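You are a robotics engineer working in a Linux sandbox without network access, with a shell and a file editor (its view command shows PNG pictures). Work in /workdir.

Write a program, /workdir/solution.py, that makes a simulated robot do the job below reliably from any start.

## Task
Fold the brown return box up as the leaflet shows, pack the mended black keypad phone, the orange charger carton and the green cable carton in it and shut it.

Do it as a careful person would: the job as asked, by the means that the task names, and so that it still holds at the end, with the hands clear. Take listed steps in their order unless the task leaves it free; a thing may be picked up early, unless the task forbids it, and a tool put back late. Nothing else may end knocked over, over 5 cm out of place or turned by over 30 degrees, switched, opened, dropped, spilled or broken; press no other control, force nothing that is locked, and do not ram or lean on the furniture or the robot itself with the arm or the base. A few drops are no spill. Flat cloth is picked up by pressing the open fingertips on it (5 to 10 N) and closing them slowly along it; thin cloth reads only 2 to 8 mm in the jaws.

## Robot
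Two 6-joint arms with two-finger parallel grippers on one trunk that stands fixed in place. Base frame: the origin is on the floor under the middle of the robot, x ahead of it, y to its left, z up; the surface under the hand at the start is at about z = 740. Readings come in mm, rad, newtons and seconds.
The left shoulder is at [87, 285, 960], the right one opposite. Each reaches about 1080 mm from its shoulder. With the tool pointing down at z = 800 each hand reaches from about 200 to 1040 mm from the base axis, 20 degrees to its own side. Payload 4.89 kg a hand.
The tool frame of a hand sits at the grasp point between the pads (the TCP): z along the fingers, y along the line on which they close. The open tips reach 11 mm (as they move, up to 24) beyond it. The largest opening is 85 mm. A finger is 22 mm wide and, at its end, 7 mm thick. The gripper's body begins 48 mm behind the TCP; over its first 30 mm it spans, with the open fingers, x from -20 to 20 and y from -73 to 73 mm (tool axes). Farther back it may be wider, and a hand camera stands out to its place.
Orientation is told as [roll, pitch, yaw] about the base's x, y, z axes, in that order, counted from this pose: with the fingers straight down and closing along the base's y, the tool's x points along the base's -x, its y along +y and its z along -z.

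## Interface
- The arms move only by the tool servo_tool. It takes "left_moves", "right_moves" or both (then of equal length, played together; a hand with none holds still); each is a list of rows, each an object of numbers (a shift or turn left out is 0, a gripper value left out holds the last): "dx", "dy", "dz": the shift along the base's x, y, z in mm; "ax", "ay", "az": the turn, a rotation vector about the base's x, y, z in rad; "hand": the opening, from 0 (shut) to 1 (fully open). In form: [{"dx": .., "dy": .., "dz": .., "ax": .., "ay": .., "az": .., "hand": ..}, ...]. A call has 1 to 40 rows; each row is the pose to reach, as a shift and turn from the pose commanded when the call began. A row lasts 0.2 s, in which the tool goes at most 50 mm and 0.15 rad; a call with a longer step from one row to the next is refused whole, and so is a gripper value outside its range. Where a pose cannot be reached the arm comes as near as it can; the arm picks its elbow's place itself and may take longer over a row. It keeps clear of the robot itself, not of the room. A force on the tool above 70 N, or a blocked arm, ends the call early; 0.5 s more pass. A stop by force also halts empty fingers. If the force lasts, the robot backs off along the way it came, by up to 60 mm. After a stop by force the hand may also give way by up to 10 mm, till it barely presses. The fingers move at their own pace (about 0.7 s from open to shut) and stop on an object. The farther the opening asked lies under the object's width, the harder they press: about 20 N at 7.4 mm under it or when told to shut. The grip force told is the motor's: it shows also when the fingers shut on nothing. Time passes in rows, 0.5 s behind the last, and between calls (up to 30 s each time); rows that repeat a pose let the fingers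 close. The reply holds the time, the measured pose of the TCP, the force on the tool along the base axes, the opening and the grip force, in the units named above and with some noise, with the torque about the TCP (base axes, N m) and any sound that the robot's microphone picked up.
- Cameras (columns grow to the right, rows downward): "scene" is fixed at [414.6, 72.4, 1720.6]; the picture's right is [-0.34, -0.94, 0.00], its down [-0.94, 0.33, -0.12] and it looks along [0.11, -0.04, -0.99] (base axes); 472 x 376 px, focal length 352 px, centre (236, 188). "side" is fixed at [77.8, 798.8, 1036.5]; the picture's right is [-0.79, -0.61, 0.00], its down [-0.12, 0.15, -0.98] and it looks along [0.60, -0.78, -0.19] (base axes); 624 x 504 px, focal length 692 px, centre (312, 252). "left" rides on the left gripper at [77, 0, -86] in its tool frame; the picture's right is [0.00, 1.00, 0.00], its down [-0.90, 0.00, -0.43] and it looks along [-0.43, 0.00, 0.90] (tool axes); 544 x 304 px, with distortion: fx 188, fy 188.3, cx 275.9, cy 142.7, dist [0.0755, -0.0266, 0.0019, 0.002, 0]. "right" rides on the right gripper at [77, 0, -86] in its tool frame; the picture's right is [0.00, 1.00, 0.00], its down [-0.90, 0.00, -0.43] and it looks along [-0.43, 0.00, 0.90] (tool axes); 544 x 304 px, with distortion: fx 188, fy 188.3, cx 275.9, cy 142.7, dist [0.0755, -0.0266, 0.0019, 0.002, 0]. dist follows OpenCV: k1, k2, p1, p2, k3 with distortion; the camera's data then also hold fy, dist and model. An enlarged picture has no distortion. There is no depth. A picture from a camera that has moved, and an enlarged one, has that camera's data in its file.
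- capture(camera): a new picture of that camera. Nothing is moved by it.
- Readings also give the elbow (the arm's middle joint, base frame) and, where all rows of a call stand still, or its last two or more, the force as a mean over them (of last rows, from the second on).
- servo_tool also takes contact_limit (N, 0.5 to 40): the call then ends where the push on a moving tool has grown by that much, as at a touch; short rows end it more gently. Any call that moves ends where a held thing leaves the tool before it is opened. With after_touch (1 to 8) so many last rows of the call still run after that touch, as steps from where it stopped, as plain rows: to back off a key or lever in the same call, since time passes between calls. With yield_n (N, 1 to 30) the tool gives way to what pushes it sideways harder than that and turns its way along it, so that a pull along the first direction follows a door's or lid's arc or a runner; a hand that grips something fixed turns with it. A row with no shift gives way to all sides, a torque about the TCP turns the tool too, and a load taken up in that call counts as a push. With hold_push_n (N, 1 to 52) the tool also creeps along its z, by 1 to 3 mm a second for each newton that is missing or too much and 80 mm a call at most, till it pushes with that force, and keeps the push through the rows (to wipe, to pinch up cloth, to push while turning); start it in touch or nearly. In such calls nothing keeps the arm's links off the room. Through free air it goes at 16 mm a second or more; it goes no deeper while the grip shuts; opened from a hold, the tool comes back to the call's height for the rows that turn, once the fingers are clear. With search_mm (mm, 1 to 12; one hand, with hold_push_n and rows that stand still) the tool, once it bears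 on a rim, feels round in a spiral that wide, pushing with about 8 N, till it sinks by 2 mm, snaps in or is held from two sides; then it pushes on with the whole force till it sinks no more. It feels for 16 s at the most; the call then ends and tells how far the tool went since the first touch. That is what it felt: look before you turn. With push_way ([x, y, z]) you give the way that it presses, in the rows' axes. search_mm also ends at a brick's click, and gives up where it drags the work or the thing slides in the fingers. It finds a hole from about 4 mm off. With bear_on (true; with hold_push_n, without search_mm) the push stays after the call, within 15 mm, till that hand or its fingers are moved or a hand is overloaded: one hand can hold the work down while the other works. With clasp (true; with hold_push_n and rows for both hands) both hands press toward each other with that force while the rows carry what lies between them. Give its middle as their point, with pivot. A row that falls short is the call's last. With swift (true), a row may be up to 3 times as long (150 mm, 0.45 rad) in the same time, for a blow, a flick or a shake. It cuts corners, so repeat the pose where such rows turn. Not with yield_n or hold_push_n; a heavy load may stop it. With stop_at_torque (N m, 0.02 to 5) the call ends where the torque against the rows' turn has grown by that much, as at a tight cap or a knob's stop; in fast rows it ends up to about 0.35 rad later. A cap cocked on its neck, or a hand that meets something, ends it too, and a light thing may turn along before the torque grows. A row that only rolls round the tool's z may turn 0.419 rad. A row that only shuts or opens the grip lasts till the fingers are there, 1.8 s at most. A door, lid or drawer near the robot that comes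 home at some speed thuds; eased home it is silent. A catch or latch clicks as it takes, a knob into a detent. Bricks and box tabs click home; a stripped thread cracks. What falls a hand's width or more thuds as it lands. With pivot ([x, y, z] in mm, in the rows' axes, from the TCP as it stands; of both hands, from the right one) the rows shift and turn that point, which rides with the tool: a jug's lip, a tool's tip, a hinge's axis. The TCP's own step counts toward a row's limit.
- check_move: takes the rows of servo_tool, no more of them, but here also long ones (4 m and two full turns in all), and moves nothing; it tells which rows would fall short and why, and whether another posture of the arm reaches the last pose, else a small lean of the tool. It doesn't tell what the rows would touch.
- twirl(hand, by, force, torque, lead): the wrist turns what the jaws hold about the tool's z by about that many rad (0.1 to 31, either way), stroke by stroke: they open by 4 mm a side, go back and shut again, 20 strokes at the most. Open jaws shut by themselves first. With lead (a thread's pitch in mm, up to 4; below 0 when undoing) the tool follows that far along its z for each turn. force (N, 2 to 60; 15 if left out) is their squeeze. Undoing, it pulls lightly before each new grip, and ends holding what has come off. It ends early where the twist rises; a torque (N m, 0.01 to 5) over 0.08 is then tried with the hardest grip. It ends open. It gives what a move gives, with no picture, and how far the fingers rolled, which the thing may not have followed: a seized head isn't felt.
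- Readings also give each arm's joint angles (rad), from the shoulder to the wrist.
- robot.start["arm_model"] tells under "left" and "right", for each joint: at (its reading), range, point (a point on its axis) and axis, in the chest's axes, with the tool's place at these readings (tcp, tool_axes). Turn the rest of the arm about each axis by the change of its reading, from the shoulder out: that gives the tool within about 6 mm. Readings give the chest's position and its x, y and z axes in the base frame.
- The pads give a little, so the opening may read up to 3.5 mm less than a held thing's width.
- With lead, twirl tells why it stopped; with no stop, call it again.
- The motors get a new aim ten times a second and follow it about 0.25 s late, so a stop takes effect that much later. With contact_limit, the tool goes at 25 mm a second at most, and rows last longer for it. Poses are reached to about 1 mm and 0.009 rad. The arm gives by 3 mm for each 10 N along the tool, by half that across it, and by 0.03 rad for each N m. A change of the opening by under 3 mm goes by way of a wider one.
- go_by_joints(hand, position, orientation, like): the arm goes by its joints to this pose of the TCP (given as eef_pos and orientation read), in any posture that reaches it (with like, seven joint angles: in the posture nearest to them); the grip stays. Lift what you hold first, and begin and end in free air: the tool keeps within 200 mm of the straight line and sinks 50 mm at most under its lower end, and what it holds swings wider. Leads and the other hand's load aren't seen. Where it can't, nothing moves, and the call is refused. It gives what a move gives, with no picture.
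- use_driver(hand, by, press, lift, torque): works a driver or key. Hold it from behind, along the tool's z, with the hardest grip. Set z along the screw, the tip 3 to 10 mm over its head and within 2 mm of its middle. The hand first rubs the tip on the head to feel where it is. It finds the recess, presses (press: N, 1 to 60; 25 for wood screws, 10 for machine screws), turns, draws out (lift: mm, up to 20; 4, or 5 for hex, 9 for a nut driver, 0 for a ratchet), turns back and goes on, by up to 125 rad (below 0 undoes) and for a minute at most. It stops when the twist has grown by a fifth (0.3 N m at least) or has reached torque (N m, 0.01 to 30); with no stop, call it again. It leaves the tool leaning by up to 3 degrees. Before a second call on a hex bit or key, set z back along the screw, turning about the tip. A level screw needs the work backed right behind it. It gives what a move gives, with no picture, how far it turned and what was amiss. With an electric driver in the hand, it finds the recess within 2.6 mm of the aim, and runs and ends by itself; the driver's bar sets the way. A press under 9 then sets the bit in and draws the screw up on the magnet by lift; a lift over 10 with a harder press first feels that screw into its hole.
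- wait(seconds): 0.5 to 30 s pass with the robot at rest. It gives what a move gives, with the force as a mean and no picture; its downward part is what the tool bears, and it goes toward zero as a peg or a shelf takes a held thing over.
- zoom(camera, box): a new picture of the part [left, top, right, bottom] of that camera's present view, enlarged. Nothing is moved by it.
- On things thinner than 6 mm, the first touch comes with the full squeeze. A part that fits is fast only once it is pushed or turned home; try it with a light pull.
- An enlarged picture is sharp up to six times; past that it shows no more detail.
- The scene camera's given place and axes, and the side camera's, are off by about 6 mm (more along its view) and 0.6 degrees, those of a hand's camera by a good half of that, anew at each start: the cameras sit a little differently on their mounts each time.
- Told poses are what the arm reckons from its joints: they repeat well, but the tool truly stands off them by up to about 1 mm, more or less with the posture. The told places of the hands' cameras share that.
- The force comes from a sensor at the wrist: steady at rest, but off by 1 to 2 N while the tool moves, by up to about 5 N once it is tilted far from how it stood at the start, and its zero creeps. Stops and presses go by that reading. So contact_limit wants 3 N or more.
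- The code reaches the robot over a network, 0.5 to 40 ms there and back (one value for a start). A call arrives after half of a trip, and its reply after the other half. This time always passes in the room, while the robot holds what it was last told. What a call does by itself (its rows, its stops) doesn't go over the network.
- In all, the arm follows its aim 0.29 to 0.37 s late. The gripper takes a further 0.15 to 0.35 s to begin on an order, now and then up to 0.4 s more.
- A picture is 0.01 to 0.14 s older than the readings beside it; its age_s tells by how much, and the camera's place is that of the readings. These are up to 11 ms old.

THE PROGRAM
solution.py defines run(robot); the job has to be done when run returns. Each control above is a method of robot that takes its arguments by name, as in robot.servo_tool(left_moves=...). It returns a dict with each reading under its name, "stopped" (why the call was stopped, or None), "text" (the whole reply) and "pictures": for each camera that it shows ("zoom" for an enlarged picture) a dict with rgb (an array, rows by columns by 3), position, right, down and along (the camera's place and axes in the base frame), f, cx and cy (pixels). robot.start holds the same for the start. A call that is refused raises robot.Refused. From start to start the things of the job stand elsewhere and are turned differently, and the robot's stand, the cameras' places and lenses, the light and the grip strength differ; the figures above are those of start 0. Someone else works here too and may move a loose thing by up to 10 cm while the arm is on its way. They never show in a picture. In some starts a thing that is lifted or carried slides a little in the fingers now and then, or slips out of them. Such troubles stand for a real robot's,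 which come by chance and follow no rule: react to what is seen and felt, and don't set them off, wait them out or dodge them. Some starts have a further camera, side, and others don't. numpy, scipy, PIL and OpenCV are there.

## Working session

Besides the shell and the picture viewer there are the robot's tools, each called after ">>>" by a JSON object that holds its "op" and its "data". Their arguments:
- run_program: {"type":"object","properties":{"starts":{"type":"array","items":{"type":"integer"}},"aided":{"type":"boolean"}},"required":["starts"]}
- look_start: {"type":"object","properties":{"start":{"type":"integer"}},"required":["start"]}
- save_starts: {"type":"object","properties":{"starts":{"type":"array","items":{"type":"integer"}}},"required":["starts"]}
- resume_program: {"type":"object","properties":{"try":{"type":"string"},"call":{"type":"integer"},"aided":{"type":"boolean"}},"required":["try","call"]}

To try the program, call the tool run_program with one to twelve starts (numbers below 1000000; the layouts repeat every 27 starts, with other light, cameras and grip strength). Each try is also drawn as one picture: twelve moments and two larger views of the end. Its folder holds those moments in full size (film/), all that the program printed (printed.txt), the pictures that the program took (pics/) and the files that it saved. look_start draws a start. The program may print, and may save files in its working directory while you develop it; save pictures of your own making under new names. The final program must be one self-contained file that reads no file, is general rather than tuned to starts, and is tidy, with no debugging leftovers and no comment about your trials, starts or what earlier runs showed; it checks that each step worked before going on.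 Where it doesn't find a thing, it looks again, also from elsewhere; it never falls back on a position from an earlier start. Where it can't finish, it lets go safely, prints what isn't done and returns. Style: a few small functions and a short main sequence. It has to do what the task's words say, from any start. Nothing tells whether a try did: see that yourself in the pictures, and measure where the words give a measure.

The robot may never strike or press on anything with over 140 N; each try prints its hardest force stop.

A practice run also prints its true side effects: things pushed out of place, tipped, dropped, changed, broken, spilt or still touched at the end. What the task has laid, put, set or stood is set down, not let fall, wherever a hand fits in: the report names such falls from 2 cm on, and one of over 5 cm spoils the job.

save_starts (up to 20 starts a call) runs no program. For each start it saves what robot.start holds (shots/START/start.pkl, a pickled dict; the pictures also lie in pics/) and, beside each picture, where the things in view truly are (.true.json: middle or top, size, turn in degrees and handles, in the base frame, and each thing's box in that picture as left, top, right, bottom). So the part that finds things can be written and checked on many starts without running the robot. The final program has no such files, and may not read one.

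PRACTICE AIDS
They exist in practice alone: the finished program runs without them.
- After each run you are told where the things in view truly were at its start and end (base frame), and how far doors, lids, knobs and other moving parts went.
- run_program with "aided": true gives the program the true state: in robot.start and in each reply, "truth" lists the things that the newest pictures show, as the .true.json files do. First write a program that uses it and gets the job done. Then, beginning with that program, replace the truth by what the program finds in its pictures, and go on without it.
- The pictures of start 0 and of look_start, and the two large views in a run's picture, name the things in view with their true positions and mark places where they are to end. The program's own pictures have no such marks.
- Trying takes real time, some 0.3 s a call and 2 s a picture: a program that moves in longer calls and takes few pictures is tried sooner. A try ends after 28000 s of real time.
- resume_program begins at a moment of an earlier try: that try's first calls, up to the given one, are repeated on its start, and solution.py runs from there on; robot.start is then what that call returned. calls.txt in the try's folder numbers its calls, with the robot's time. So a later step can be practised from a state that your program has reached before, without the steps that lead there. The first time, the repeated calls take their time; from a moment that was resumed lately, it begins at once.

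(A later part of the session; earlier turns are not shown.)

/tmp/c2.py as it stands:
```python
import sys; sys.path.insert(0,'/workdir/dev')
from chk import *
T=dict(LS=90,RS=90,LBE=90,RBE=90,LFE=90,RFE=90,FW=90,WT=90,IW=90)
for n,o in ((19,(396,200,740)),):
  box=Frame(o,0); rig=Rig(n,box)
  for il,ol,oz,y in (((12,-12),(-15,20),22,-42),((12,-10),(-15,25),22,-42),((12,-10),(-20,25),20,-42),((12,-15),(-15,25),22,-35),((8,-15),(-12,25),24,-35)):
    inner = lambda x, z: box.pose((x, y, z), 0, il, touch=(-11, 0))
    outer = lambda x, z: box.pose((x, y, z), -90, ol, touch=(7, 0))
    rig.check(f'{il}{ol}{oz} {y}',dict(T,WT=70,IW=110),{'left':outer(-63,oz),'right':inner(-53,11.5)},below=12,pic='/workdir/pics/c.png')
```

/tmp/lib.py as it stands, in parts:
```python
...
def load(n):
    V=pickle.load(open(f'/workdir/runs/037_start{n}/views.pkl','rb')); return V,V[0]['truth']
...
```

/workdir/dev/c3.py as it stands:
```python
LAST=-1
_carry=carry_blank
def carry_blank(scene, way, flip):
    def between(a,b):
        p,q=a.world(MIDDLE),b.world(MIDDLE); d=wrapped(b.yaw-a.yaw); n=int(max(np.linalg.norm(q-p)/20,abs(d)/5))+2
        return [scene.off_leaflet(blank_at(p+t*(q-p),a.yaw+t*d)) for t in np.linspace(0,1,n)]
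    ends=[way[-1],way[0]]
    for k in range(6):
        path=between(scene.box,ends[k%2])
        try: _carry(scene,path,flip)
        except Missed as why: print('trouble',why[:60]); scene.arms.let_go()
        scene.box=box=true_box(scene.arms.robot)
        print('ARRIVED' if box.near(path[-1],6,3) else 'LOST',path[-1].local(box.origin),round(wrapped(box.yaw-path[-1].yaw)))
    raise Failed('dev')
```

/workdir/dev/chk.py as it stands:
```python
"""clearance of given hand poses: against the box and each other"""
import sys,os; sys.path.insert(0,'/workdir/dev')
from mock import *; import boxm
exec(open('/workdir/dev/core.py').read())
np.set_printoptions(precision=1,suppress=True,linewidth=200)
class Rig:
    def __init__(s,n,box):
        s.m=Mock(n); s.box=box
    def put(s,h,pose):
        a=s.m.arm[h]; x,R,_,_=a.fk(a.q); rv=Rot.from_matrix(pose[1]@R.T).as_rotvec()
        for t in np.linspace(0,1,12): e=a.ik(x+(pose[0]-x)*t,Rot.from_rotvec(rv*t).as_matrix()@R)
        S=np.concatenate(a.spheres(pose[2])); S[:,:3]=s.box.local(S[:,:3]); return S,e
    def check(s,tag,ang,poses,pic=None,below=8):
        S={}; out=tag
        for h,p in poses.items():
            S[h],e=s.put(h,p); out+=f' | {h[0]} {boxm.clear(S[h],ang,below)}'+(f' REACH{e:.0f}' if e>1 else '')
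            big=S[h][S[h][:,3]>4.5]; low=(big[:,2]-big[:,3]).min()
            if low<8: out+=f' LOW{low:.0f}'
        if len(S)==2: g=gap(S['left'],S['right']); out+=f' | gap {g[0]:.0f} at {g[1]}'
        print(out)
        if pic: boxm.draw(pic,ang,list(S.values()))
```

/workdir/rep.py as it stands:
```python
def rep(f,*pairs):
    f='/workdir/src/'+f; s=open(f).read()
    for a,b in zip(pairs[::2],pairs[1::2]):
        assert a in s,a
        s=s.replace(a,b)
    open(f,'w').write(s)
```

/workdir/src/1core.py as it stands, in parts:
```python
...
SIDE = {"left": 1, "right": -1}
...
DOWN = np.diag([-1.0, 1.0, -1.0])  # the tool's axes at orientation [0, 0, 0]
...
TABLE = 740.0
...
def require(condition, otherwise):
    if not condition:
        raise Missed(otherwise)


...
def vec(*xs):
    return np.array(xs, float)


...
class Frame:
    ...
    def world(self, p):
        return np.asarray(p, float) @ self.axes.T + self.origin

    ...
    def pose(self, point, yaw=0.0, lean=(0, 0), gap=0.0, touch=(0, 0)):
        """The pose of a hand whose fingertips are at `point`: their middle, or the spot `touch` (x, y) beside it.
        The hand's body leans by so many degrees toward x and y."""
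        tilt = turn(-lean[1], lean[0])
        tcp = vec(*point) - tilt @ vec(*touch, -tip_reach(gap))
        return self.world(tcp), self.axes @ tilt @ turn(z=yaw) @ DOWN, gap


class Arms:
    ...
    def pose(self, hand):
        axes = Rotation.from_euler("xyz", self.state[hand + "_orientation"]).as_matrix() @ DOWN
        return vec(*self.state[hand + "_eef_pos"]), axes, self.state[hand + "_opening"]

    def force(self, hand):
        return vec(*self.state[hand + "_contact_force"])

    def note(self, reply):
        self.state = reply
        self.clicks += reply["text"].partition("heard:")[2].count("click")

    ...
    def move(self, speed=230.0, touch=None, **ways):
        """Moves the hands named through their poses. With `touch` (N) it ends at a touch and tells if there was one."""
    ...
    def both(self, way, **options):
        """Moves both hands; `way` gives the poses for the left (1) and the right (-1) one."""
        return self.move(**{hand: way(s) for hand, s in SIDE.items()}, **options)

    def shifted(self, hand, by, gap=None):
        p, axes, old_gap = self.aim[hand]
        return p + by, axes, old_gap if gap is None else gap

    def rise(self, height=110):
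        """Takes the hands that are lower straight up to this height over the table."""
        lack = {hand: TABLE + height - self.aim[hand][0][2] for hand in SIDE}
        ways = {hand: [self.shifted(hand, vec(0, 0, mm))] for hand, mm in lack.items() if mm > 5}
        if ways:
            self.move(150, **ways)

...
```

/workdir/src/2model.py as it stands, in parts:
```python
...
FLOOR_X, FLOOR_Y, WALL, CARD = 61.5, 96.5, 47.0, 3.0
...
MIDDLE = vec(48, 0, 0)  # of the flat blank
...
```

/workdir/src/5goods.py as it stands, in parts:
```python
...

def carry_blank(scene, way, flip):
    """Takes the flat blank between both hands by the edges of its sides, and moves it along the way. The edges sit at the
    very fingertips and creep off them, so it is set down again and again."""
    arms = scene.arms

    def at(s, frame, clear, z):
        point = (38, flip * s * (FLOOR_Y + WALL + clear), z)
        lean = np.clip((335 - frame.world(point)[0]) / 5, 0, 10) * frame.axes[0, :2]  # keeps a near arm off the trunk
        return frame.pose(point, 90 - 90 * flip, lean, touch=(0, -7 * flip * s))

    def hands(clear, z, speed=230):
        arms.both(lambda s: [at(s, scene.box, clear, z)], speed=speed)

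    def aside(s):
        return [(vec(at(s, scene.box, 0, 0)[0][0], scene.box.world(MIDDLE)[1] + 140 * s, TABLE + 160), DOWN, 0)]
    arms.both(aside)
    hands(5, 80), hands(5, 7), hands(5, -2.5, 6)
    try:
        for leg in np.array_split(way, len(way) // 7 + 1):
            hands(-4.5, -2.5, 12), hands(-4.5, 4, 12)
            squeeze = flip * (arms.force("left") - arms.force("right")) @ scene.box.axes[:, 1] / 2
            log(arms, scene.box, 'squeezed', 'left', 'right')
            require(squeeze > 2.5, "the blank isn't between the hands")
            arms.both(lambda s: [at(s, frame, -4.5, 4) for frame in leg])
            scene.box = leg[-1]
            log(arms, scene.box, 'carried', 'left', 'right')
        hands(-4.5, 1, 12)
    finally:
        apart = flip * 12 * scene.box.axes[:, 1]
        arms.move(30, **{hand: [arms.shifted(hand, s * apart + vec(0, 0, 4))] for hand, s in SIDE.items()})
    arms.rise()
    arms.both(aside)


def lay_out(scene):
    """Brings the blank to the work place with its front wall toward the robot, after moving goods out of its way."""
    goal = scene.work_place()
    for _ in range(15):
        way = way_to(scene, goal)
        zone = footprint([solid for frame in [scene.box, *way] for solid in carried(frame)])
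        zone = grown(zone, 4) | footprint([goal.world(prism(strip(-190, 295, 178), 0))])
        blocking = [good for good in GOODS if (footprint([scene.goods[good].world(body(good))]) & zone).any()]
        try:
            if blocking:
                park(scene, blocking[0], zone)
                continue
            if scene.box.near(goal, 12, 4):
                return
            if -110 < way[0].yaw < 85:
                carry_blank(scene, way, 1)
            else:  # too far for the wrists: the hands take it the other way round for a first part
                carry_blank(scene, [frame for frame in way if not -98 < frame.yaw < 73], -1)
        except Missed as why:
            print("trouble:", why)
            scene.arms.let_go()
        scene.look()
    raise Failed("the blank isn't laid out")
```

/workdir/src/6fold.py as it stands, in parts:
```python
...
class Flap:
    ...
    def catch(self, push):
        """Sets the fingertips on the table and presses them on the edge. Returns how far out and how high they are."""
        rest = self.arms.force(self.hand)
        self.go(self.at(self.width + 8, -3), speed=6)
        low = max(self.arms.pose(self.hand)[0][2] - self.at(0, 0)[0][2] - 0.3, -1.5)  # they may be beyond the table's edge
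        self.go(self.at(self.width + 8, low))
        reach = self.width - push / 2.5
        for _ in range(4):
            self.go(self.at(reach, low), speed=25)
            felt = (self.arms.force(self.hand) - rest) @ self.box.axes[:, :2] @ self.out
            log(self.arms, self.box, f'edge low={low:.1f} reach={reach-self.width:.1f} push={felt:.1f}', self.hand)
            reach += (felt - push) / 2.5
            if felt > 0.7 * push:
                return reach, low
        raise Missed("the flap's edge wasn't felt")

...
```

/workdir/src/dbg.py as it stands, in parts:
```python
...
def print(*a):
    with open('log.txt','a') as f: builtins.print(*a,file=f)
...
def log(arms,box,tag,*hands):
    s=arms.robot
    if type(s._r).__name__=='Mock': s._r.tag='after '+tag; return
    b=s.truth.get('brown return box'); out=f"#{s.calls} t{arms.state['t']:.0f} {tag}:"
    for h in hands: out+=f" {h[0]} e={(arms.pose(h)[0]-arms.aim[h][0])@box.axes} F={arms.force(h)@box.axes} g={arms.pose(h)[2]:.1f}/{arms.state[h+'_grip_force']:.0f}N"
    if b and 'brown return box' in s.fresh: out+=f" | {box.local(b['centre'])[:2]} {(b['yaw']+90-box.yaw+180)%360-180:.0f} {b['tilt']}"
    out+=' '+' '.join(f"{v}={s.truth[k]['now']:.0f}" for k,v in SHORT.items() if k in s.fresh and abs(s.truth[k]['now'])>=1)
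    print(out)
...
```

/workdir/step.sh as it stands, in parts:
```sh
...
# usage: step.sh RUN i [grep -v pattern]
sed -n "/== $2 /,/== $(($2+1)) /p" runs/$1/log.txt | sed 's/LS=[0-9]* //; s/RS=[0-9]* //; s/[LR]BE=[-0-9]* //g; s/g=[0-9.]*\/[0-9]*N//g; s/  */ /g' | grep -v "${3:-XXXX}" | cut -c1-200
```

>>> {"op": "run_program", "data": {"starts": [44,8,17,10], "aided": true}}

```text
start 44: the program crashed; ended at 74 s after 51 calls; force stops 1, the hardest at 70 N; side effects: none; picture: runs/072_start44/film.png
truly, at the start (base frame, mm): brown return box middle [559.0, 204.0, 741.0], turned 116.0 degrees; mended black keypad phone middle [458.0, -139.0, 748.0], turned -157.0 degrees; brown return box inside top [558.0, 203.0, 743.0], turned 116.0 degrees; orange charger carton middle [546.0, -104.0, 752.0], turned 174.0 degrees; green cable carton middle [667.0, -9.0, 749.0], turned 17.0 degrees; brown return box right front ear middle [586.0, 350.0, 741.0], turned to -0.0 degrees (shut 90.0, open 0.0); brown return box right side middle [507.0, 312.0, 741.0], turned to 0.0 degrees (shut 90.0, open 0.0); brown return box wall top middle [660.0, 253.0, 741.0], turned to -0.0 degrees (shut 90.0, open 0.0); brown return box inner wall middle [684.0, 264.0, 741.0], turned to 0.0 degrees (shut 90.0, open 0.0); brown return box front wall middle [636.0, 241.0, 741.0], turned to -0.0 degrees (shut 90.0, open 0.0); brown return box right back ear middle [431.0, 275.0, 741.0], turned to 0.0 degrees (shut 90.0, open 0.0); brown return box left lid wing middle [456.0, 32.0, 741.0], turned to 0.0 degrees (shut 90.0, open 0.0); brown return box left back ear middle [535.0, 59.0, 741.0], turned to 0.0 degrees (shut 90.0, open 0.0); teal port panel middle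 [657.0, 637.0, 760.0], turned -90.0 degrees; yellow polishing cloth middle [453.0, -372.0, 760.0], its own corners [[527.0, -321.0, 741.0], [510.0, -414.0, 743.0], [388.0, -448.0, 741.0], [474.0, -309.0, 750.0]], 24% lying open; brown return box back wall middle [483.0, 167.0, 741.0], turned to -0.0 degrees (shut 90.0, open 0.0)
truly, at the end (base frame, mm): brown return box middle [542.0, 229.0, 742.0], turned 170.0 degrees; mended black keypad phone middle [458.0, -139.0, 748.0], turned -157.0 degrees; brown return box inside top [542.0, 228.0, 743.0], turned 170.0 degrees; orange charger carton middle [546.0, -104.0, 752.0], turned 174.0 degrees; green cable carton middle [703.0, -48.0, 749.0], turned -46.0 degrees; brown return box right side middle [424.0, 249.0, 742.0], turned to -0.1 degrees (shut 90.0, open 0.0); brown return box left side middle [661.0, 209.0, 742.0], turned to 0.5 degrees (shut 90.0, open 0.0); brown return box left back ear middle [647.0, 126.0, 742.0], turned to 0.4 degrees (shut 90.0, open 0.0); brown return box right back ear middle [410.0, 166.0, 742.0], turned to 0.5 degrees (shut 90.0, open 0.0); brown return box right front ear middle [439.0, 336.0, 742.0], turned to 0.0 degrees (shut 90.0, open 0.0); brown return box left front ear middle [675.0, 296.0, 742.0], turned to 0.0 degrees (shut 90.0, open 0.0); brown return box left lid wing middle [622.0, 45.0, 742.0], turned to 0.0 degrees (shut 90.0, open 0.0); brown return box right lid wing middle [407.0, 82.0, 742.0], turned to 0.2 degrees (shut 90.0, open 0.0); brown return box back wall middle [528.0, 145.0, 742.0], turned to 0.0 degrees (shut 90.0, open 0.0); brown return box front wall middle [557.0, 313.0, 742.0], turned to -0.0 degrees (shut 90.0, open 0.0); brown return box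 lid middle [515.0, 66.0, 742.0], turned to 0.0 degrees (shut 90.0, open 0.0)
truly, parts that move: brown return box right front ear turns from 90 (shut) to 0 (open) degrees: -0 at the start, -0 to -0 on the way, 0 at the end; brown return box right side turns from 90 (shut) to 0 (open) degrees: 0 at the start, -0.1 to 0.8 on the way, -0.1 at the end; brown return box wall top turns from 90 (shut) to 0 (open) degrees: -0 at the start, -0 to -0 on the way, -0 at the end; brown return box inner wall turns from 90 (shut) to 0 (open) degrees: 0 at the start, 0 to 0 on the way, -0 at the end; brown return box front wall turns from 90 (shut) to 0 (open) degrees: -0 at the start, -0 to -0 on the way, -0 at the end; brown return box right back ear turns from 90 (shut) to 0 (open) degrees: 0 at the start, 0 to 0.5 on the way, 0.5 at the end; brown return box left lid wing turns from 90 (shut) to 0 (open) degrees: 0 at the start, 0 to 0 on the way, 0 at the end; brown return box left back ear turns from 90 (shut) to 0 (open) degrees: 0 at the start, 0 to 0.5 on the way, 0.4 at the end
Traceback (most recent call last):
  File "solution.py", line 1099, in carry_blank
    try: _carry(scene,path,flip)
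         ~~~~~~^^^^^^^^^^^^^^^^^
  File "solution.py", line 654, in carry_blank
    hands(-4.5, -2.5, 12), hands(-4.5, 4, 12)
    ~~~~~^^^^^^^^^^^^^^^^
  File "solution.py", line 646, in hands
    arms.both(lambda s: [at(s, scene.box, clear, z)], speed=speed)
    ~~~~~~~~~^^^^^^^^^^^^^^^^^^^^^^^^^^^^^^^^^^^^^^^^^^^^^^^^^^^^^
  File "solution.py", line 147, in both
    return self.move(**{hand: way(s) for hand, s in SIDE.items()}, **options)
           ~~~~~~~~~^^^^^^^^^^^^^^^^^^^^^^^^^^^^^^^^^^^^^^^^^^^^^^^^^^^^^^^^^
  File "solution.py", line 139, in move
    raise Missed(stopped or "a pose is out of reach")
<run_path>.Missed: stopped in row 4 (left hand): the force on the tool passed its limit at 70 N (the readings are from after the stop); the commanded pose is now the measured one

During handling of the above exception, another exception occurred:

Traceback (most recent call last):
  File "solution.py", line 1088, in run
    else: _run(robot)
          ~~~~^^^^^^^
  File "solution.py", line 990, in run
    lay_out(scene)
    ~~~~~~~^^^^^^^
  File "solution.py", line 686, in lay_out
    carry_blank(scene, [frame for frame in way if not -98 < frame.yaw < 73], -1)
    ~~~~~~~~~~~^^^^^^^^^^^^^^^^^^^^^^^^^^^^^^^^^^^^^^^^^^^^^^^^^^^^^^^^^^^^^^^^^
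  File "solution.py", line 1100, in carry_blank
    except Missed as why: print('trouble',why[:60]); scene.arms.let_go()
                                          ~~~^^^^^
TypeError: 'Missed' object is not subscriptable

start 8: the program crashed; ended at 106 s after 78 calls; force stops 0; side effects: none; picture: runs/072_start8/film.png
truly, at the start (base frame, mm): brown return box middle [627.0, 10.0, 741.0], turned -156.0 degrees; mended black keypad phone middle [471.0, -195.0, 748.0], turned -172.0 degrees; brown return box inside top [627.0, 9.0, 743.0], turned -156.0 degrees; orange charger carton middle [565.0, -313.0, 752.0], turned -147.0 degrees; green cable carton middle [684.0, -317.0, 749.0], turned 14.0 degrees; brown return box front wall middle [592.0, 89.0, 741.0], turned to -0.0 degrees (shut 90.0, open 0.0); brown return box wall top middle [582.0, 113.0, 741.0], turned to -0.0 degrees (shut 90.0, open 0.0); brown return box inner wall middle [571.0, 137.0, 741.0], turned to -0.0 degrees (shut 90.0, open 0.0); brown return box left front ear middle [701.0, 139.0, 741.0], turned to -0.0 degrees (shut 90.0, open 0.0); brown return box right front ear middle [482.0, 42.0, 741.0], turned to -0.0 degrees (shut 90.0, open 0.0); brown return box left side middle [737.0, 59.0, 741.0], turned to 0.0 degrees (shut 90.0, open 0.0); yellow polishing cloth middle [503.0, -522.0, 760.0], its own corners [[578.0, -471.0, 741.0], [560.0, -563.0, 743.0], [438.0, -597.0, 741.0], [525.0, -459.0, 750.0]], 24% lying open; brown return box right side middle [516.0, -38.0, 741.0], turned to 0.0 degrees (shut 90.0, open 0.0); brown return box back wall middle [661.0, -68.0, 741.0], turned to -0.0 degrees (shut 90.0, open 0.0); brown return box left back ear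 middle [770.0, -19.0, 741.0], turned to 0.0 degrees (shut 90.0, open 0.0); brown return box right lid wing middle [594.0, -187.0, 741.0], turned to 0.0 degrees (shut 90.0, open 0.0)
truly, at the end (base frame, mm): brown return box middle [561.0, 29.0, 742.0], turned -126.0 degrees; mended black keypad phone middle [471.0, -198.0, 748.0], turned -89.0 degrees; brown return box inside top [562.0, 28.0, 743.0], turned -126.0 degrees; orange charger carton middle [565.0, -313.0, 752.0], turned -147.0 degrees; green cable carton middle [684.0, -317.0, 749.0], turned 14.0 degrees; brown return box left side middle [632.0, 125.0, 742.0], turned to -0.0 degrees (shut 90.0, open 0.0); brown return box right back ear middle [558.0, -118.0, 742.0], turned to 0.6 degrees (shut 90.0, open 0.0); brown return box right side middle [489.0, -68.0, 742.0], turned to -0.1 degrees (shut 90.0, open 0.0); brown return box left front ear middle [562.0, 177.0, 742.0], turned to 0.1 degrees (shut 90.0, open 0.0); brown return box left back ear middle [700.0, 75.0, 742.0], turned to 0.4 degrees (shut 90.0, open 0.0); brown return box right lid wing middle [631.0, -159.0, 742.0], turned to 0.3 degrees (shut 90.0, open 0.0); brown return box right front ear middle [419.0, -16.0, 742.0], turned to 0.1 degrees (shut 90.0, open 0.0); brown return box back wall middle [629.0, -22.0, 742.0], turned to -0.0 degrees (shut 90.0, open 0.0); brown return box front wall middle [492.0, 79.0, 742.0], turned to 0.1 degrees (shut 90.0, open 0.0); brown return box wall top middle [471.0, 95.0, 742.0], turned to -0.0 degrees (shut 90.0, open 0.0); brown return box left lid wing middle [761.0, 17.0, 742.0], turned to 0.5 degrees (shut 90.0, open 0.0)
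truly, parts that move: brown return box front wall turns from 90 (shut) to 0 (open) degrees: -0 at the start, -0.1 to 0.1 on the way, 0.1 at the end; brown return box wall top turns from 90 (shut) to 0 (open) degrees: -0 at the start, -0 to -0 on the way, -0 at the end; brown return box inner wall turns from 90 (shut) to 0 (open) degrees: -0 at the start, -0 to -0 on the way, -0 at the end; brown return box left front ear turns from 90 (shut) to 0 (open) degrees: -0 at the start, -0 to 0.1 on the way, 0.1 at the end; brown return box right front ear turns from 90 (shut) to 0 (open) degrees: -0 at the start, -0 to 0.1 on the way, 0.1 at the end; brown return box left side turns from 90 (shut) to 0 (open) degrees: 0 at the start, -0.1 to 1.8 on the way, -0 at the end; brown return box right side turns from 90 (shut) to 0 (open) degrees: 0 at the start, -0.1 to 1.6 on the way, -0.1 at the end; brown return box back wall turns from 90 (shut) to 0 (open) degrees: -0 at the start, -0.3 to -0 on the way, -0 at the end
Traceback (most recent call last):
  File "solution.py", line 1099, in carry_blank
    try: _carry(scene,path,flip)
         ~~~~~~^^^^^^^^^^^^^^^^^
  File "solution.py", line 657, in carry_blank
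    require(squeeze > 2.5, "the blank isn't between the hands")
    ~~~~~~~^^^^^^^^^^^^^^^^^^^^^^^^^^^^^^^^^^^^^^^^^^^^^^^^^^^^
  File "solution.py", line 32, in require
    raise Missed(otherwise)
<run_path>.Missed: the blank isn't between the hands

During handling of the above exception, another exception occurred:

Traceback (most recent call last):
  File "solution.py", line 1088, in run
    else: _run(robot)
          ~~~~^^^^^^^
  File "solution.py", line 990, in run
    lay_out(scene)
    ~~~~~~~^^^^^^^
  File "solution.py", line 684, in lay_out
    carry_blank(scene, way, 1)
    ~~~~~~~~~~~^^^^^^^^^^^^^^^
  File "solution.py", line 1100, in carry_blank
    except Missed as why: print('trouble',why[:60]); scene.arms.let_go()
                                          ~~~^^^^^
TypeError: 'Missed' object is not subscriptable

start 17: the program ran to its end; ended at 34 s after 36 calls; force stops 0; side effects: none; picture: runs/072_start17/film.png
truly, at the start (base frame, mm): brown return box middle [559.0, 204.0, 741.0], turned 116.0 degrees; mended black keypad phone middle [458.0, -139.0, 748.0], turned -157.0 degrees; brown return box inside top [558.0, 203.0, 743.0], turned 116.0 degrees; orange charger carton middle [546.0, -104.0, 752.0], turned 174.0 degrees; green cable carton middle [667.0, -9.0, 749.0], turned 17.0 degrees; brown return box right front ear middle [586.0, 350.0, 741.0], turned to -0.0 degrees (shut 90.0, open 0.0); brown return box inner wall middle [684.0, 264.0, 741.0], turned to 0.0 degrees (shut 90.0, open 0.0); teal port panel middle [657.0, 637.0, 760.0], turned -90.0 degrees; brown return box wall top middle [660.0, 253.0, 741.0], turned to -0.0 degrees (shut 90.0, open 0.0); brown return box left back ear middle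 [535.0, 59.0, 741.0], turned to 0.0 degrees (shut 90.0, open 0.0); green bench cloth middle [674.0, -376.0, 765.0], its own corners [[594.0, -361.0, 755.0], [591.0, -436.0, 745.0], [638.0, -419.0, 767.0], [699.0, -266.0, 741.0]], 22% lying open; brown return box front wall middle [636.0, 241.0, 741.0], turned to -0.0 degrees (shut 90.0, open 0.0); box folding leaflet middle [895.0, 28.0, 873.0], turned -102.0 degrees; brown return box left side middle [612.0, 96.0, 741.0], turned to 0.0 degrees (shut 90.0, open 0.0); brown return box right side middle [507.0, 312.0, 741.0], turned to 0.0 degrees (shut 90.0, open 0.0); brown return box left lid wing middle [456.0, 32.0, 741.0], turned to 0.0 degrees (shut 90.0, open 0.0)
truly, at the end (base frame, mm): brown return box middle [559.0, 204.0, 741.0], turned 116.0 degrees; mended black keypad phone middle [458.0, -139.0, 748.0], turned -157.0 degrees; brown return box inside top [558.0, 203.0, 743.0], turned 116.0 degrees; orange charger carton middle [546.0, -104.0, 752.0], turned 174.0 degrees; green cable carton middle [667.0, -9.0, 749.0], turned 17.0 degrees; brown return box left side middle [612.0, 96.0, 741.0], turned to 0.0 degrees (shut 90.0, open 0.0); brown return box left back ear middle [535.0, 59.0, 741.0], turned to 0.0 degrees (shut 90.0, open 0.0); brown return box back wall middle [483.0, 167.0, 741.0], turned to -0.0 degrees (shut 90.0, open 0.0); brown return box left front ear middle [690.0, 134.0, 741.0], turned to -0.0 degrees (shut 90.0, open 0.0); brown return box front wall middle [636.0, 241.0, 741.0], turned to -0.0 degrees (shut 90.0, open 0.0); brown return box wall top middle [660.0, 253.0, 741.0], turned to -0.0 degrees (shut 90.0, open 0.0); brown return box inner wall middle [684.0, 264.0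, 741.0], turned to 0.0 degrees (shut 90.0, open 0.0); brown return box left lid wing middle [456.0, 32.0, 741.0], turned to 0.0 degrees (shut 90.0, open 0.0); brown return box lid middle [411.0, 132.0, 741.0], turned to 0.0 degrees (shut 90.0, open 0.0); brown return box right side middle [507.0, 312.0, 741.0], turned to 0.0 degrees (shut 90.0, open 0.0); brown return box right back ear middle [431.0, 275.0, 741.0], turned to 0.0 degrees (shut 90.0, open 0.0)
truly, parts that move: brown return box right front ear turns from 90 (shut) to 0 (open) degrees: -0 at the start, -0 to -0 on the way, -0 at the end; brown return box inner wall turns from 90 (shut) to 0 (open) degrees: 0 at the start, 0 to 0 on the way, 0 at the end; brown return box wall top turns from 90 (shut) to 0 (open) degrees: -0 at the start, -0 to -0 on the way, -0 at the end; brown return box left back ear turns from 90 (shut) to 0 (open) degrees: 0 at the start, 0 to 0 on the way, 0 at the end; brown return box front wall turns from 90 (shut) to 0 (open) degrees: -0 at the start, -0 to -0 on the way, -0 at the end; brown return box left side turns from 90 (shut) to 0 (open) degrees: 0 at the start, 0 to 0 on the way, 0 at the end; brown return box right side turns from 90 (shut) to 0 (open) degrees: 0 at the start, 0 to 0 on the way, 0 at the end; brown return box left lid wing turns from 90 (shut) to 0 (open) degrees: 0 at the start, 0 to 0 on the way, 0 at the end

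start 10: the program crashed; ended at 127 s after 83 calls; force stops 0; side effects: none; picture: runs/072_start10/film.png
truly, at the start (base frame, mm): brown return box middle [491.0, 146.0, 741.0], turned 28.0 degrees; mended black keypad phone middle [553.0, -93.0, 748.0], turned -156.0 degrees; brown return box inside top [490.0, 148.0, 743.0], turned 28.0 degrees; orange charger carton middle [372.0, -65.0, 752.0], turned 21.0 degrees; green cable carton middle [638.0, -105.0, 749.0], turned -3.0 degrees; brown return box right back ear middle [557.0, 277.0, 741.0], turned to 0.0 degrees (shut 90.0, open 0.0); brown return box right side middle [597.0, 202.0, 741.0], turned to 0.0 degrees (shut 90.0, open 0.0); brown return box right lid wing middle [509.0, 346.0, 741.0], turned to 0.0 degrees (shut 90.0, open 0.0); brown return box back wall middle [451.0, 222.0, 741.0], turned to -0.0 degrees (shut 90.0, open 0.0); brown return box right front ear middle [638.0, 125.0, 741.0], turned to -0.0 degrees (shut 90.0, open 0.0); green bench cloth middle [574.0, -326.0, 765.0], its own corners [[494.0, -311.0, 755.0], [491.0, -386.0, 745.0], [538.0, -369.0, 767.0], [599.0, -216.0, 741.0]], 22% lying open; brown return box lid middle [414.0, 292.0, 741.0], turned to -0.0 degrees (shut 90.0, open 0.0); brown return box front wall middle [531.0, 71.0, 741.0], turned to -0.0 degrees (shut 90.0, open 0.0); brown return box inner wall middle [555.0, 24.0, 741.0], turned to -0.0 degrees (shut 90.0, open 0.0); brown return box wall top middle [543.0, 47.0, 741.0], turned to -0.0 degrees (shut 90.0, open 0.0); brown return box left front ear middle [425.0, 13.0, 741.0], turned to -0.0 degrees (shut 90.0, open 0.0)
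truly, at the end (base frame, mm): brown return box middle [470.0, 147.0, 742.0], turned 3.0 degrees; mended black keypad phone middle [553.0, -93.0, 748.0], turned -156.0 degrees; brown return box inside top [469.0, 148.0, 743.0], turned 3.0 degrees; orange charger carton middle [373.0, -70.0, 752.0], turned 45.0 degrees; green cable carton middle [638.0, -105.0, 749.0], turned -3.0 degrees; brown return box left side middle [350.0, 140.0, 742.0], turned to -0.0 degrees (shut 90.0, open 0.0); brown return box right side middle [590.0, 154.0, 742.0], turned to 0.2 degrees (shut 90.0, open 0.0); brown return box left back ear middle [345.0, 224.0, 742.0], turned to 0.8 degrees (shut 90.0, open 0.0); brown return box right back ear middle [584.0, 238.0, 742.0], turned to 0.4 degrees (shut 90.0, open 0.0); brown return box right front ear middle [595.0, 66.0, 742.0], turned to 0.0 degrees (shut 90.0, open 0.0); brown return box left front ear middle [355.0, 52.0, 742.0], turned to 0.0 degrees (shut 90.0, open 0.0); brown return box left lid wing middle [351.0, 308.0, 742.0], turned to 0.4 degrees (shut 90.0, open 0.0); brown return box right lid wing middle [569.0, 321.0, 742.0], turned to -0.0 degrees (shut 90.0, open 0.0); brown return box back wall middle [465.0, 232.0, 742.0], turned to 0.0 degrees (shut 90.0, open 0.0); brown return box front wall middle [475.0, 62.0, 742.0], turned to 0.0 degrees (shut 90.0, open 0.0); brown return box lid middle [460.0, 312.0, 742.0], turned to 0.1 degrees (shut 90.0, open 0.0)
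truly, parts that move: brown return box right back ear turns from 90 (shut) to 0 (open) degrees: 0 at the start, 0 to 0.4 on the way, 0.4 at the end; brown return box right side turns from 90 (shut) to 0 (open) degrees: 0 at the start, 0 to 1.3 on the way, 0.2 at the end; brown return box right lid wing turns from 90 (shut) to 0 (open) degrees: 0 at the start, 0 to 0 on the way, -0 at the end; brown return box back wall turns from 90 (shut) to 0 (open) degrees: -0 at the start, -0.2 to 0.5 on the way, 0 at the end; brown return box right front ear turns from 90 (shut) to 0 (open) degrees: -0 at the start, -0 to -0 on the way, 0 at the end; brown return box lid turns from 90 (shut) to 0 (open) degrees: -0 at the start, -0 to 0.5 on the way, 0.1 at the end; brown return box front wall turns from 90 (shut) to 0 (open) degrees: -0 at the start, -0 to 0.1 on the way, 0 at the end; brown return box inner wall turns from 90 (shut) to 0 (open) degrees: -0 at the start, -0 to -0 on the way, -0 at the end
Traceback (most recent call last):
  File "solution.py", line 1099, in carry_blank
    try: _carry(scene,path,flip)
         ~~~~~~^^^^^^^^^^^^^^^^^
  File "solution.py", line 657, in carry_blank
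    require(squeeze > 2.5, "the blank isn't between the hands")
    ~~~~~~~^^^^^^^^^^^^^^^^^^^^^^^^^^^^^^^^^^^^^^^^^^^^^^^^^^^^
  File "solution.py", line 32, in require
    raise Missed(otherwise)
<run_path>.Missed: the blank isn't between the hands

During handling of the above exception, another exception occurred:

Traceback (most recent call last):
  File "solution.py", line 1088, in run
    else: _run(robot)
          ~~~~^^^^^^^
  File "solution.py", line 990, in run
    lay_out(scene)
    ~~~~~~~^^^^^^^
  File "solution.py", line 686, in lay_out
    carry_blank(scene, [frame for frame in way if not -98 < frame.yaw < 73], -1)
    ~~~~~~~~~~~^^^^^^^^^^^^^^^^^^^^^^^^^^^^^^^^^^^^^^^^^^^^^^^^^^^^^^^^^^^^^^^^^
  File "solution.py", line 1100, in carry_blank
    except Missed as why: print('trouble',why[:60]); scene.arms.let_go()
                                          ~~~^^^^^
TypeError: 'Missed' object is not subscriptable
```

```bash
cd /workdir && for s in 44 8 17 10; do grep 'carried\|trouble\|LOST\|ARRIVED\|STOP' runs/072_start$s/log.txt | sed 's/g=0.0\/[0-9]*N//g; s/^#[0-9]* t[0-9]* //; s/\[ /[/g; s/  */ /g; s/e=\[[^]]*\]//g' | cut -c1-170; echo; done
```

```text
carried: l  F=[0. -6.2 -0.3] r  F=[0.1 7.5 0. ] | [-0.8 0.7] -0 1 
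carried: l  F=[0.6 -5.9 -0.7] r  F=[0.3 6.4 -0.4] | [-0.1 0. ] -0 1 
ARRIVED [-0.1 0. 0. ] 0
 STOP stopped in row 4 (left hand): the force on the tool passed its limit at 70 N (the readings are from after the stop); the commanded pose is now the measured one

carried: l  F=[0.5 8.5 0.1] r  F=[-0.1 -8.2 0.1] | [0.6 -0.2] 0 1 LS=2 RS=2
carried: l  F=[-0.3 8.7 -0.4] r  F=[-0.6 -8.4 0. ] | [0. -0.4] 1 1 LS=2 RS=1
carried: l  F=[-0.5 -0.8 0.5] r  F=[-0.7 -0.3 0.2] | [1. 3.] -3 0 
LOST [1. 3. 0.] -3
carried: l  F=[-0.3 8.4 -0.3] r  F=[0.1 -8.1 0. ] | [0.6 -1. ] 1 1 LS=2 RS=2
carried: l  F=[-0.3 7.8 0.6] r  F=[0.5 -7.5 0.4] | [0.3 -1. ] -0 1 LS=2 RS=2
carried: l  F=[-0.2 -0. 0. ] r  F=[-0. -0.5 0.2] | [-1.1 2.3] 0 0 RS=1
ARRIVED [-1.2 4.6 0. ] 0
carried: l  F=[0.1 7.9 -0.8] r  F=[-0.6 -7.7 -0.1] | [-0.8 -0.2] 0 1 LS=1 RS=1
carried: l  F=[0.7 -0.3 0.1] r  F=[-0.3 0.4 0.5] | [23.3 8.6] -12 0 


carried: l  F=[-0.4 -7.6 -0.1] r  F=[-0.3 7.9 0.1] | [-0.4 0.3] -0 1 LS=1
carried: l  F=[0.3 -6.9 -0.3] r  F=[-1.2 7.3 -0.2] | [-0.4 -0.1] 0 1 LS=1 RS=1
ARRIVED [-1.4 -0.4 0. ] 0
carried: l  F=[0.2 -6.8 -0.7] r  F=[0.1 7.6 -0.4] | [0.4 0.5] -0 1 LS=1
carried: l  F=[-0.3 -8.1 -0.1] r  F=[0.6 7.8 -0.2] | [0.2 1.1] 0 1 
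ARRIVED [0.2 1.1 0. ] 0
carried: l  F=[0.3 -7.2 -0.4] r  F=[-0.3 7.8 0.2] | [-0.2 0.7] -0 1 
carried: l  F=[0.3 -7.1 0.4] r  F=[-0.4 7.2 0.4] | [-0.4 -0.1] 0 1 
ARRIVED [-0.4 -0.1 0. ] -1
carried: l  F=[0.1 -7.8 -0.2] r  F=[0.2 8.1 -0.1] | [0. 0.5] 0 1 LS=2 RS=1
```

```bash
cd /workdir && sed -i 's/why\[:60\]/str(why)[:60]/' dev/c3.py dev/c2.py; cut -c1-200 runs/072_start17/log.txt; python3 -c "
import pickle,numpy as np
d=pickle.load(open('runs/055_start17/state0.pkl','rb')); print(d['corners'],d['box'])
"; tail -8 runs/072_start44/log.txt | cut -c1-220;  tail -8 runs/072_start10/log.txt | cut -c1-220
```

```text
   fit 0.98 [555. 207.] -156.0 err [ 2.4 -4.4] -2.0 tilt 0 
   fit 0.98 [558.5 204.1] -154.1 err [ 0.5 -0.3] -0.1 tilt 0 
   phone [ 458.2 -139.2] -67 own 0.40 thing 0.74 share 0.76 err [ 0.2 -0.2] -0
   charger carton [552.7 -97.7] -32 own 0.00 thing 0.56 share 0.53 err [6.7 6.3] 64
   cable carton [665.7  -8.1] -75 own 0.26 thing 0.81 share 0.93 err [-1.3  0.9] -2
   charger carton [ 543.  -102.6] 78 own 0.02 thing 0.65 share 0.61 err [-3.   1.4] -6
   charger carton [551.3 -95.3] -31 own 0.02 thing 0.69 share 0.51 err [5.3 8.7] 65
the charger carton isn't to be seen; not done: fold the right side, fold the left side, fold the left ears, fold the right ears, fold the front wall, set the tray straight, lift the lid's flap, fold t
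end: calls 36 t 34.4 real 57
(array([ 324., -210.]), array([1017.,  369.])) (np.float64(519.1424591979012), np.float64(184.64405225838152), np.float64(-0.254292614282944), np.float64(740.0))
#26 t33 gripped: r e=[0.7 0.  0.7] F=[ 0.1 -1.   1.5] g=69.1/38N | [236.3  36.9] 98 0 
#29 t38 set down: r e=[0. 0. 0.] F=[-0.1  0.2  1.1] g=69.1/39N | [ 77.1 279.3] 161 0 
#37 t52 squeezed: l e=[ 0.1 -1.7 -0.4] F=[-0.5 -6.3 -0.5] g=0.0/33N r e=[ 0.1  2.7 -0.4] F=[-0.4  7.9 -0.5] g=0.0/29N | [-1.1  0.2] 0 0 
#38 t54 carried: l e=[ 0.2 -1.9 -1. ] F=[ 0.  -6.2 -0.3] g=0.0/32N r e=[ 0.6  2.6 -0.3] F=[0.1 7.5 0. ] g=0.0/29N | [-0.8  0.7] -0 1 
#40 t56 squeezed: l e=[ 0.7 -2.2 -1.2] F=[-0.  -6.2 -0.3] g=0.0/32N r e=[ 1.   2.6 -0.7] F=[-0.8  7.  -0.3] g=0.0/30N | [0.6 0.6] 1 0 
#41 t58 carried: l e=[ 0.7 -2.3 -0.8] F=[ 0.6 -5.9 -0.7] g=0.0/32N r e=[1.2 2.1 0.2] F=[ 0.3  6.4 -0.4] g=0.0/30N | [-0.1  0. ] -0 1 
ARRIVED [-0.1  0.   0. ] 0
   STOP stopped in row 4 (left hand): the force on the tool passed its limit at 70 N (the readings are from after the stop); the commanded pose is now the measured one
#65 t98 squeezed: l e=[-0.4 -1.5  0. ] F=[ 0.3 -7.7 -0.4] g=0.0/15N r e=[ 0.1  3.6 -1.6] F=[0.2 8.  0.1] g=0.0/20N | [-0.4  1.4] 0 0 
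#66 t99 carried: l e=[-0.1 -2.2  0.7] F=[ 0.3 -7.2 -0.4] g=0.0/15N r e=[-0.5  2.8 -0.9] F=[-0.3  7.8  0.2] g=0.0/21N | [-0.2  0.7] -0 1 
#68 t102 squeezed: l e=[ 0.1 -1.9  0.7] F=[-0.4 -7.6 -0.7] g=0.0/15N r e=[-0.6  2.9 -1.7] F=[-0.   8.1 -0.4] g=0.0/20N | [-0.2  0.7] -0 1 
#69 t104 carried: l e=[ 0.4 -2.4  0.6] F=[ 0.3 -7.1  0.4] g=0.0/15N r e=[-0.5  2.8 -0.8] F=[-0.4  7.2  0.4] g=0.0/20N | [-0.4 -0.1] 0 1 
ARRIVED [-0.4 -0.1  0. ] -1
#79 t121 squeezed: l e=[-0.1 -2.   0.5] F=[ 0.1 -6.5 -0.2] g=0.0/15N r e=[ 0.2  3.  -0.1] F=[-0.2  7.5 -0.4] g=0.0/21N | [0. 0.] 1 0 
#80 t123 carried: l e=[-0.5 -1.8  1.2] F=[ 0.1 -7.8 -0.2] g=0.0/15N r e=[ 0.6  3.5 -0.5] F=[ 0.2  8.1 -0.1] g=0.0/21N | [0.  0.5] 0 1 LS=2 RS=1
#82 t126 squeezed: l e=[0.1 0.6 0.1] F=[0.  0.4 0.1] g=0.0/14N r e=[ 0.2 -0.2 -0.2] F=[0.1 0.5 0.4] g=0.0/21N | [0.1 2.5] 0 0 
```

```bash
cd /workdir && python3 - <<'EOF'
from rep import rep
s=open('src/5goods.py').read()
a=s.index('def carry_blank'); b=s.index('def lay_out')
new='''def carry_blank(scene, way, flip):
    """Takes the flat blank between both hands by the edges of its sides, and moves it along the way."""
    arms, table = scene.arms, {1: 0, -1: 0}  # the height at which either hand feels the table

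    def at(s, frame, clear, z):
        point = (38, flip * s * (FLOOR_Y + WALL + clear), table[s] + z)
        lean = np.clip((335 - frame.world(point)[0]) / 5, 0, 10) * frame.axes[0, :2]  # keeps a near arm off the trunk
        return frame.pose(point, 90 - 90 * flip, lean, touch=(0, -7 * flip * s))

    def stop_at(*points, speed=230):
        for clear, z in points:
            arms.both(lambda s: [at(s, scene.box, clear, z)], speed=speed)

    def aside(s):
        return [(vec(at(s, scene.box, 0, 0)[0][0], scene.box.world(MIDDLE)[1] + 140 * s, TABLE + 160), DOWN, 0)]
    arms.both(aside)
    stop_at((4, 80), (4, 7))
    stop_at((4, -3), speed=6)
    table.update({s: max(arms.above_aim(hand) - 3, -1.5) for hand, s in SIDE.items()})
    try:
        stop_at((4, -0.7), (-4.5, -0.7), (-4.5, 4), speed=12)
        for leg in np.array_split(way, len(way) // 7 + 1):
            squeeze = flip * (arms.force("left") - arms.force("right")) @ scene.box.axes[:, 1] / 2
            log(arms, scene.box, 'squeezed', 'left', 'right')
            require(squeeze > 2.5, "the blank isn't between the hands")
            arms.both(lambda s: [at(s, frame, -4.5, 4) for frame in leg])
            scene.box = leg[-1]
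        log(arms, scene.box, 'carried', 'left', 'right')
        stop_at((-4.5, 1.5), speed=12)
    finally:
        arms.move(30, **{hand: [arms.shifted(hand, scene.box.axes @ (0, 12 * flip * s, 4))] for hand, s in SIDE.items()})
    arms.rise()
    arms.both(aside)


'''
open('src/5goods.py','w').write(s[:a]+new+s[b:])
rep('1core.py','''    def note(self, reply):''','''    def above_aim(self, hand):
        return self.pose(hand)[0][2] - self.aim[hand][0][2]

    def note(self, reply):''')
rep('6fold.py','''max(self.arms.pose(self.hand)[0][2] - self.at(0, 0)[0][2] - 0.3, -1.5)''','''max(self.arms.above_aim(self.hand) - 3.3, -1.5)''')
EOF
grep -h "charger carton \[" runs/055_start17/log.txt | cut -c1-120; ls runs/072_start17/pics | grep png | tr '\n' ' '; cat /tmp/t1.py; cat /tmp/lib.py
```

```text
   charger carton [ 455.3 -129.3] -67 own 0.00 thing 0.75 share 0.64 err [-90.7 -25.3] 29
   charger carton [ 543.9 -103.3] 80 own 0.07 thing 0.67 share 0.63 err [-2.1  0.7] -4
   charger carton [ 544.7 -105. ] 83 own 0.20 thing 0.86 share 0.57 err [-1.3 -1. ] -1
000_left.png 000_right.png 000_scene.png 000_side.png 003_left.png 004_right.png 008_left.png 009_right.png 012_left.png 013_right.png 017_left.png 018_right.png 021_left.png 022_right.png 026_left.png 027_right.png 030_left.png 031_right.png 035_left.png 036_right.png 039_left.png 040_right.png exec(open('/tmp/lib.py').read())
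V=loadv(sys.argv[1])[:4]; cams={h:Camera() for h in SIDE}
views=[View(v['pic'],cams[v['hand']],OPEN) for v in V]
rows=[]
for v,d in zip(views,V):
    im=d['pic']['rgb'].copy(); m=im.copy(); m[v.masks['table']]=(0,0,255); m[v.masks['card']]=(255,128,0); rows.append(np.hstack([im,m]))
print([c.tint for c in cams.values()])
cv2.imwrite('/workdir/pics/m.png',np.vstack(rows)[...,::-1])
import pickle,time,json,sys,glob
for f in sorted(glob.glob('/workdir/src/[0-9]*.py')): exec(open(f).read())
np.set_printoptions(precision=1,suppress=True,linewidth=200)
NAMES={'phone':'mended black keypad phone','charger carton':'orange charger carton','cable carton':'green cable carton'}
STARTS=[1, 2, 3, 5, 6, 8, 9, 10, 12, 14, 17, 19]
def load(n):
    V=pickle.load(open(f'/workdir/runs/037_start{n}/views.pkl','rb')); return V,V[0]['truth']
def tframe(t): return Frame(*t['centre'][:2],wrapped(t['yaw']+90))
def loadv(run):
    out=[]; F=open(f'/workdir/runs/{run}/views.pkl','rb')
    while True:
        try: out.append(pickle.load(F))
        except EOFError: return out
def mkview(d):
    c=Camera(); c.error=d['error']; c.tint=d['tint']; return View(d['pic'],c,d['gap'])
def truefolds(T):
    T={**{k:{'now':0} for k in list(PANELS)+['lid flap','left lid wing','right lid wing']},**T}
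    return {k:T[{'flap':'lid flap','left wing':'left lid wing','right wing':'right lid wing'}.get(k,k)]['now'] for k in PANELS if k!='floor' and 'tab' not in k}
def draw(view,d,solids,im=None,col=(255,0,0)):
    im=d['pic']['rgb'].copy() if im is None else im
    for c in solids:
        r=view.project(c).clip(-1.6,1.6); p=cv2.projectPoints(np.c_[r,np.ones(len(r))],np.zeros(3),np.zeros(3),view.lens,view.distortion)[0]
        cv2.polylines(im,[cv2.convexHull(np.round(p).astype(np.int32))],True,col,1)
    return im
```

```bash
cd /workdir && for r in runs/05[4-9]_* runs/06*_* runs/07*_*; do [ -f $r/log.txt ] && grep -m1 "^   charger carton \[" $r/log.txt | sed "s|^|${r#runs/} |" | awk '{print $1, $(NF-9), $(NF-8), $(NF-7), $(NF-6),$(NF-5),$(NF-4)}' ; done | tr '\n' ';' | cut -c1-5000
```

```text
054_start10 0.27 thing 0.99 share 0.73 err;054_start14 thing 0.94 share 0.70 err [;054_start15 0.25 thing 0.98 share 0.81 err;054_start19 0.33 thing 0.95 share 0.71 err;054_start20 0.30 thing 0.97 share 0.69 err;054_start23 own 0.24 thing 0.95 share 0.61;055_start0 own 0.32 thing 0.97 share 0.72;055_start1 own 0.32 thing 0.96 share 0.81;055_start11 own 0.32 thing 0.98 share 0.55;055_start12 own 0.27 thing 0.96 share 0.70;055_start13 own 0.32 thing 0.98 share 0.72;055_start15 own 0.25 thing 0.95 share 0.82;055_start17 own 0.00 thing 0.75 share 0.64;055_start2 own 0.27 thing 0.99 share 0.64;055_start4 0.07 thing 0.73 share 0.76 err;055_start5 0.31 thing 0.99 share 0.61 err;055_start6 own 0.18 thing 0.53 share 0.59;055_start7 own 0.29 thing 0.98 share 0.67;064_start11 own 0.33 thing 0.98 share 0.56;064_start13 own 0.29 thing 0.94 share 0.71;064_start16 own 0.35 thing 0.98 share 0.71;064_start18 own 0.28 thing 0.97 share 0.60;064_start21 own 0.27 thing 0.92 share 0.48;064_start22 0.29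 thing 0.96 share 0.77 err;064_start25 own 0.25 thing 0.95 share 0.71;064_start26 own 0.31 thing 0.97 share 0.71;064_start3 own 0.20 thing 0.91 share 0.73;064_start6 own 0.19 thing 0.58 share 0.60;064_start8 0.22 thing 0.99 share 0.57 err;064_start9 own 0.32 thing 0.99 share 0.61;067_start44 own 0.19 thing 0.88 share 0.67;067_start62 own 0.25 thing 0.99 share 0.61;068_start44 own 0.26 thing 0.96 share 0.70;068_start62 own 0.24 thing 0.99 share 0.62;069_start11 own 0.33 thing 0.96 share 0.54;069_start44 own 0.22 thing 0.92 share 0.68;069_start62 own 0.24 thing 0.98 share 0.61;069_start8 own 0.22 thing 0.99 share 0.58;070_start11 own 0.33 thing 0.98 share 0.55;070_start44 own 0.23 thing 0.97 share 0.70;070_start62 0.25 thing 0.98 share 0.57 err;070_start8 own 0.20 thing 0.97 share 0.59;071_start11 own 0.33 thing 0.98 share 0.57;071_start44 own 0.22 thing 0.93 share 0.68;071_start62 own 0.25 thing 0.99 share 0.61;071_start8 own 0.19 thing 1.00 share 0.57;072_start10 0.26 thing 0.97 share 0.73 err;072_start17 own 0.00 thing 0.56 share 0.53;072_start44 own 0.23 thing 0.97 share 0.70;072_start8 own 0.18 thing 0.97 share 0.61;
```

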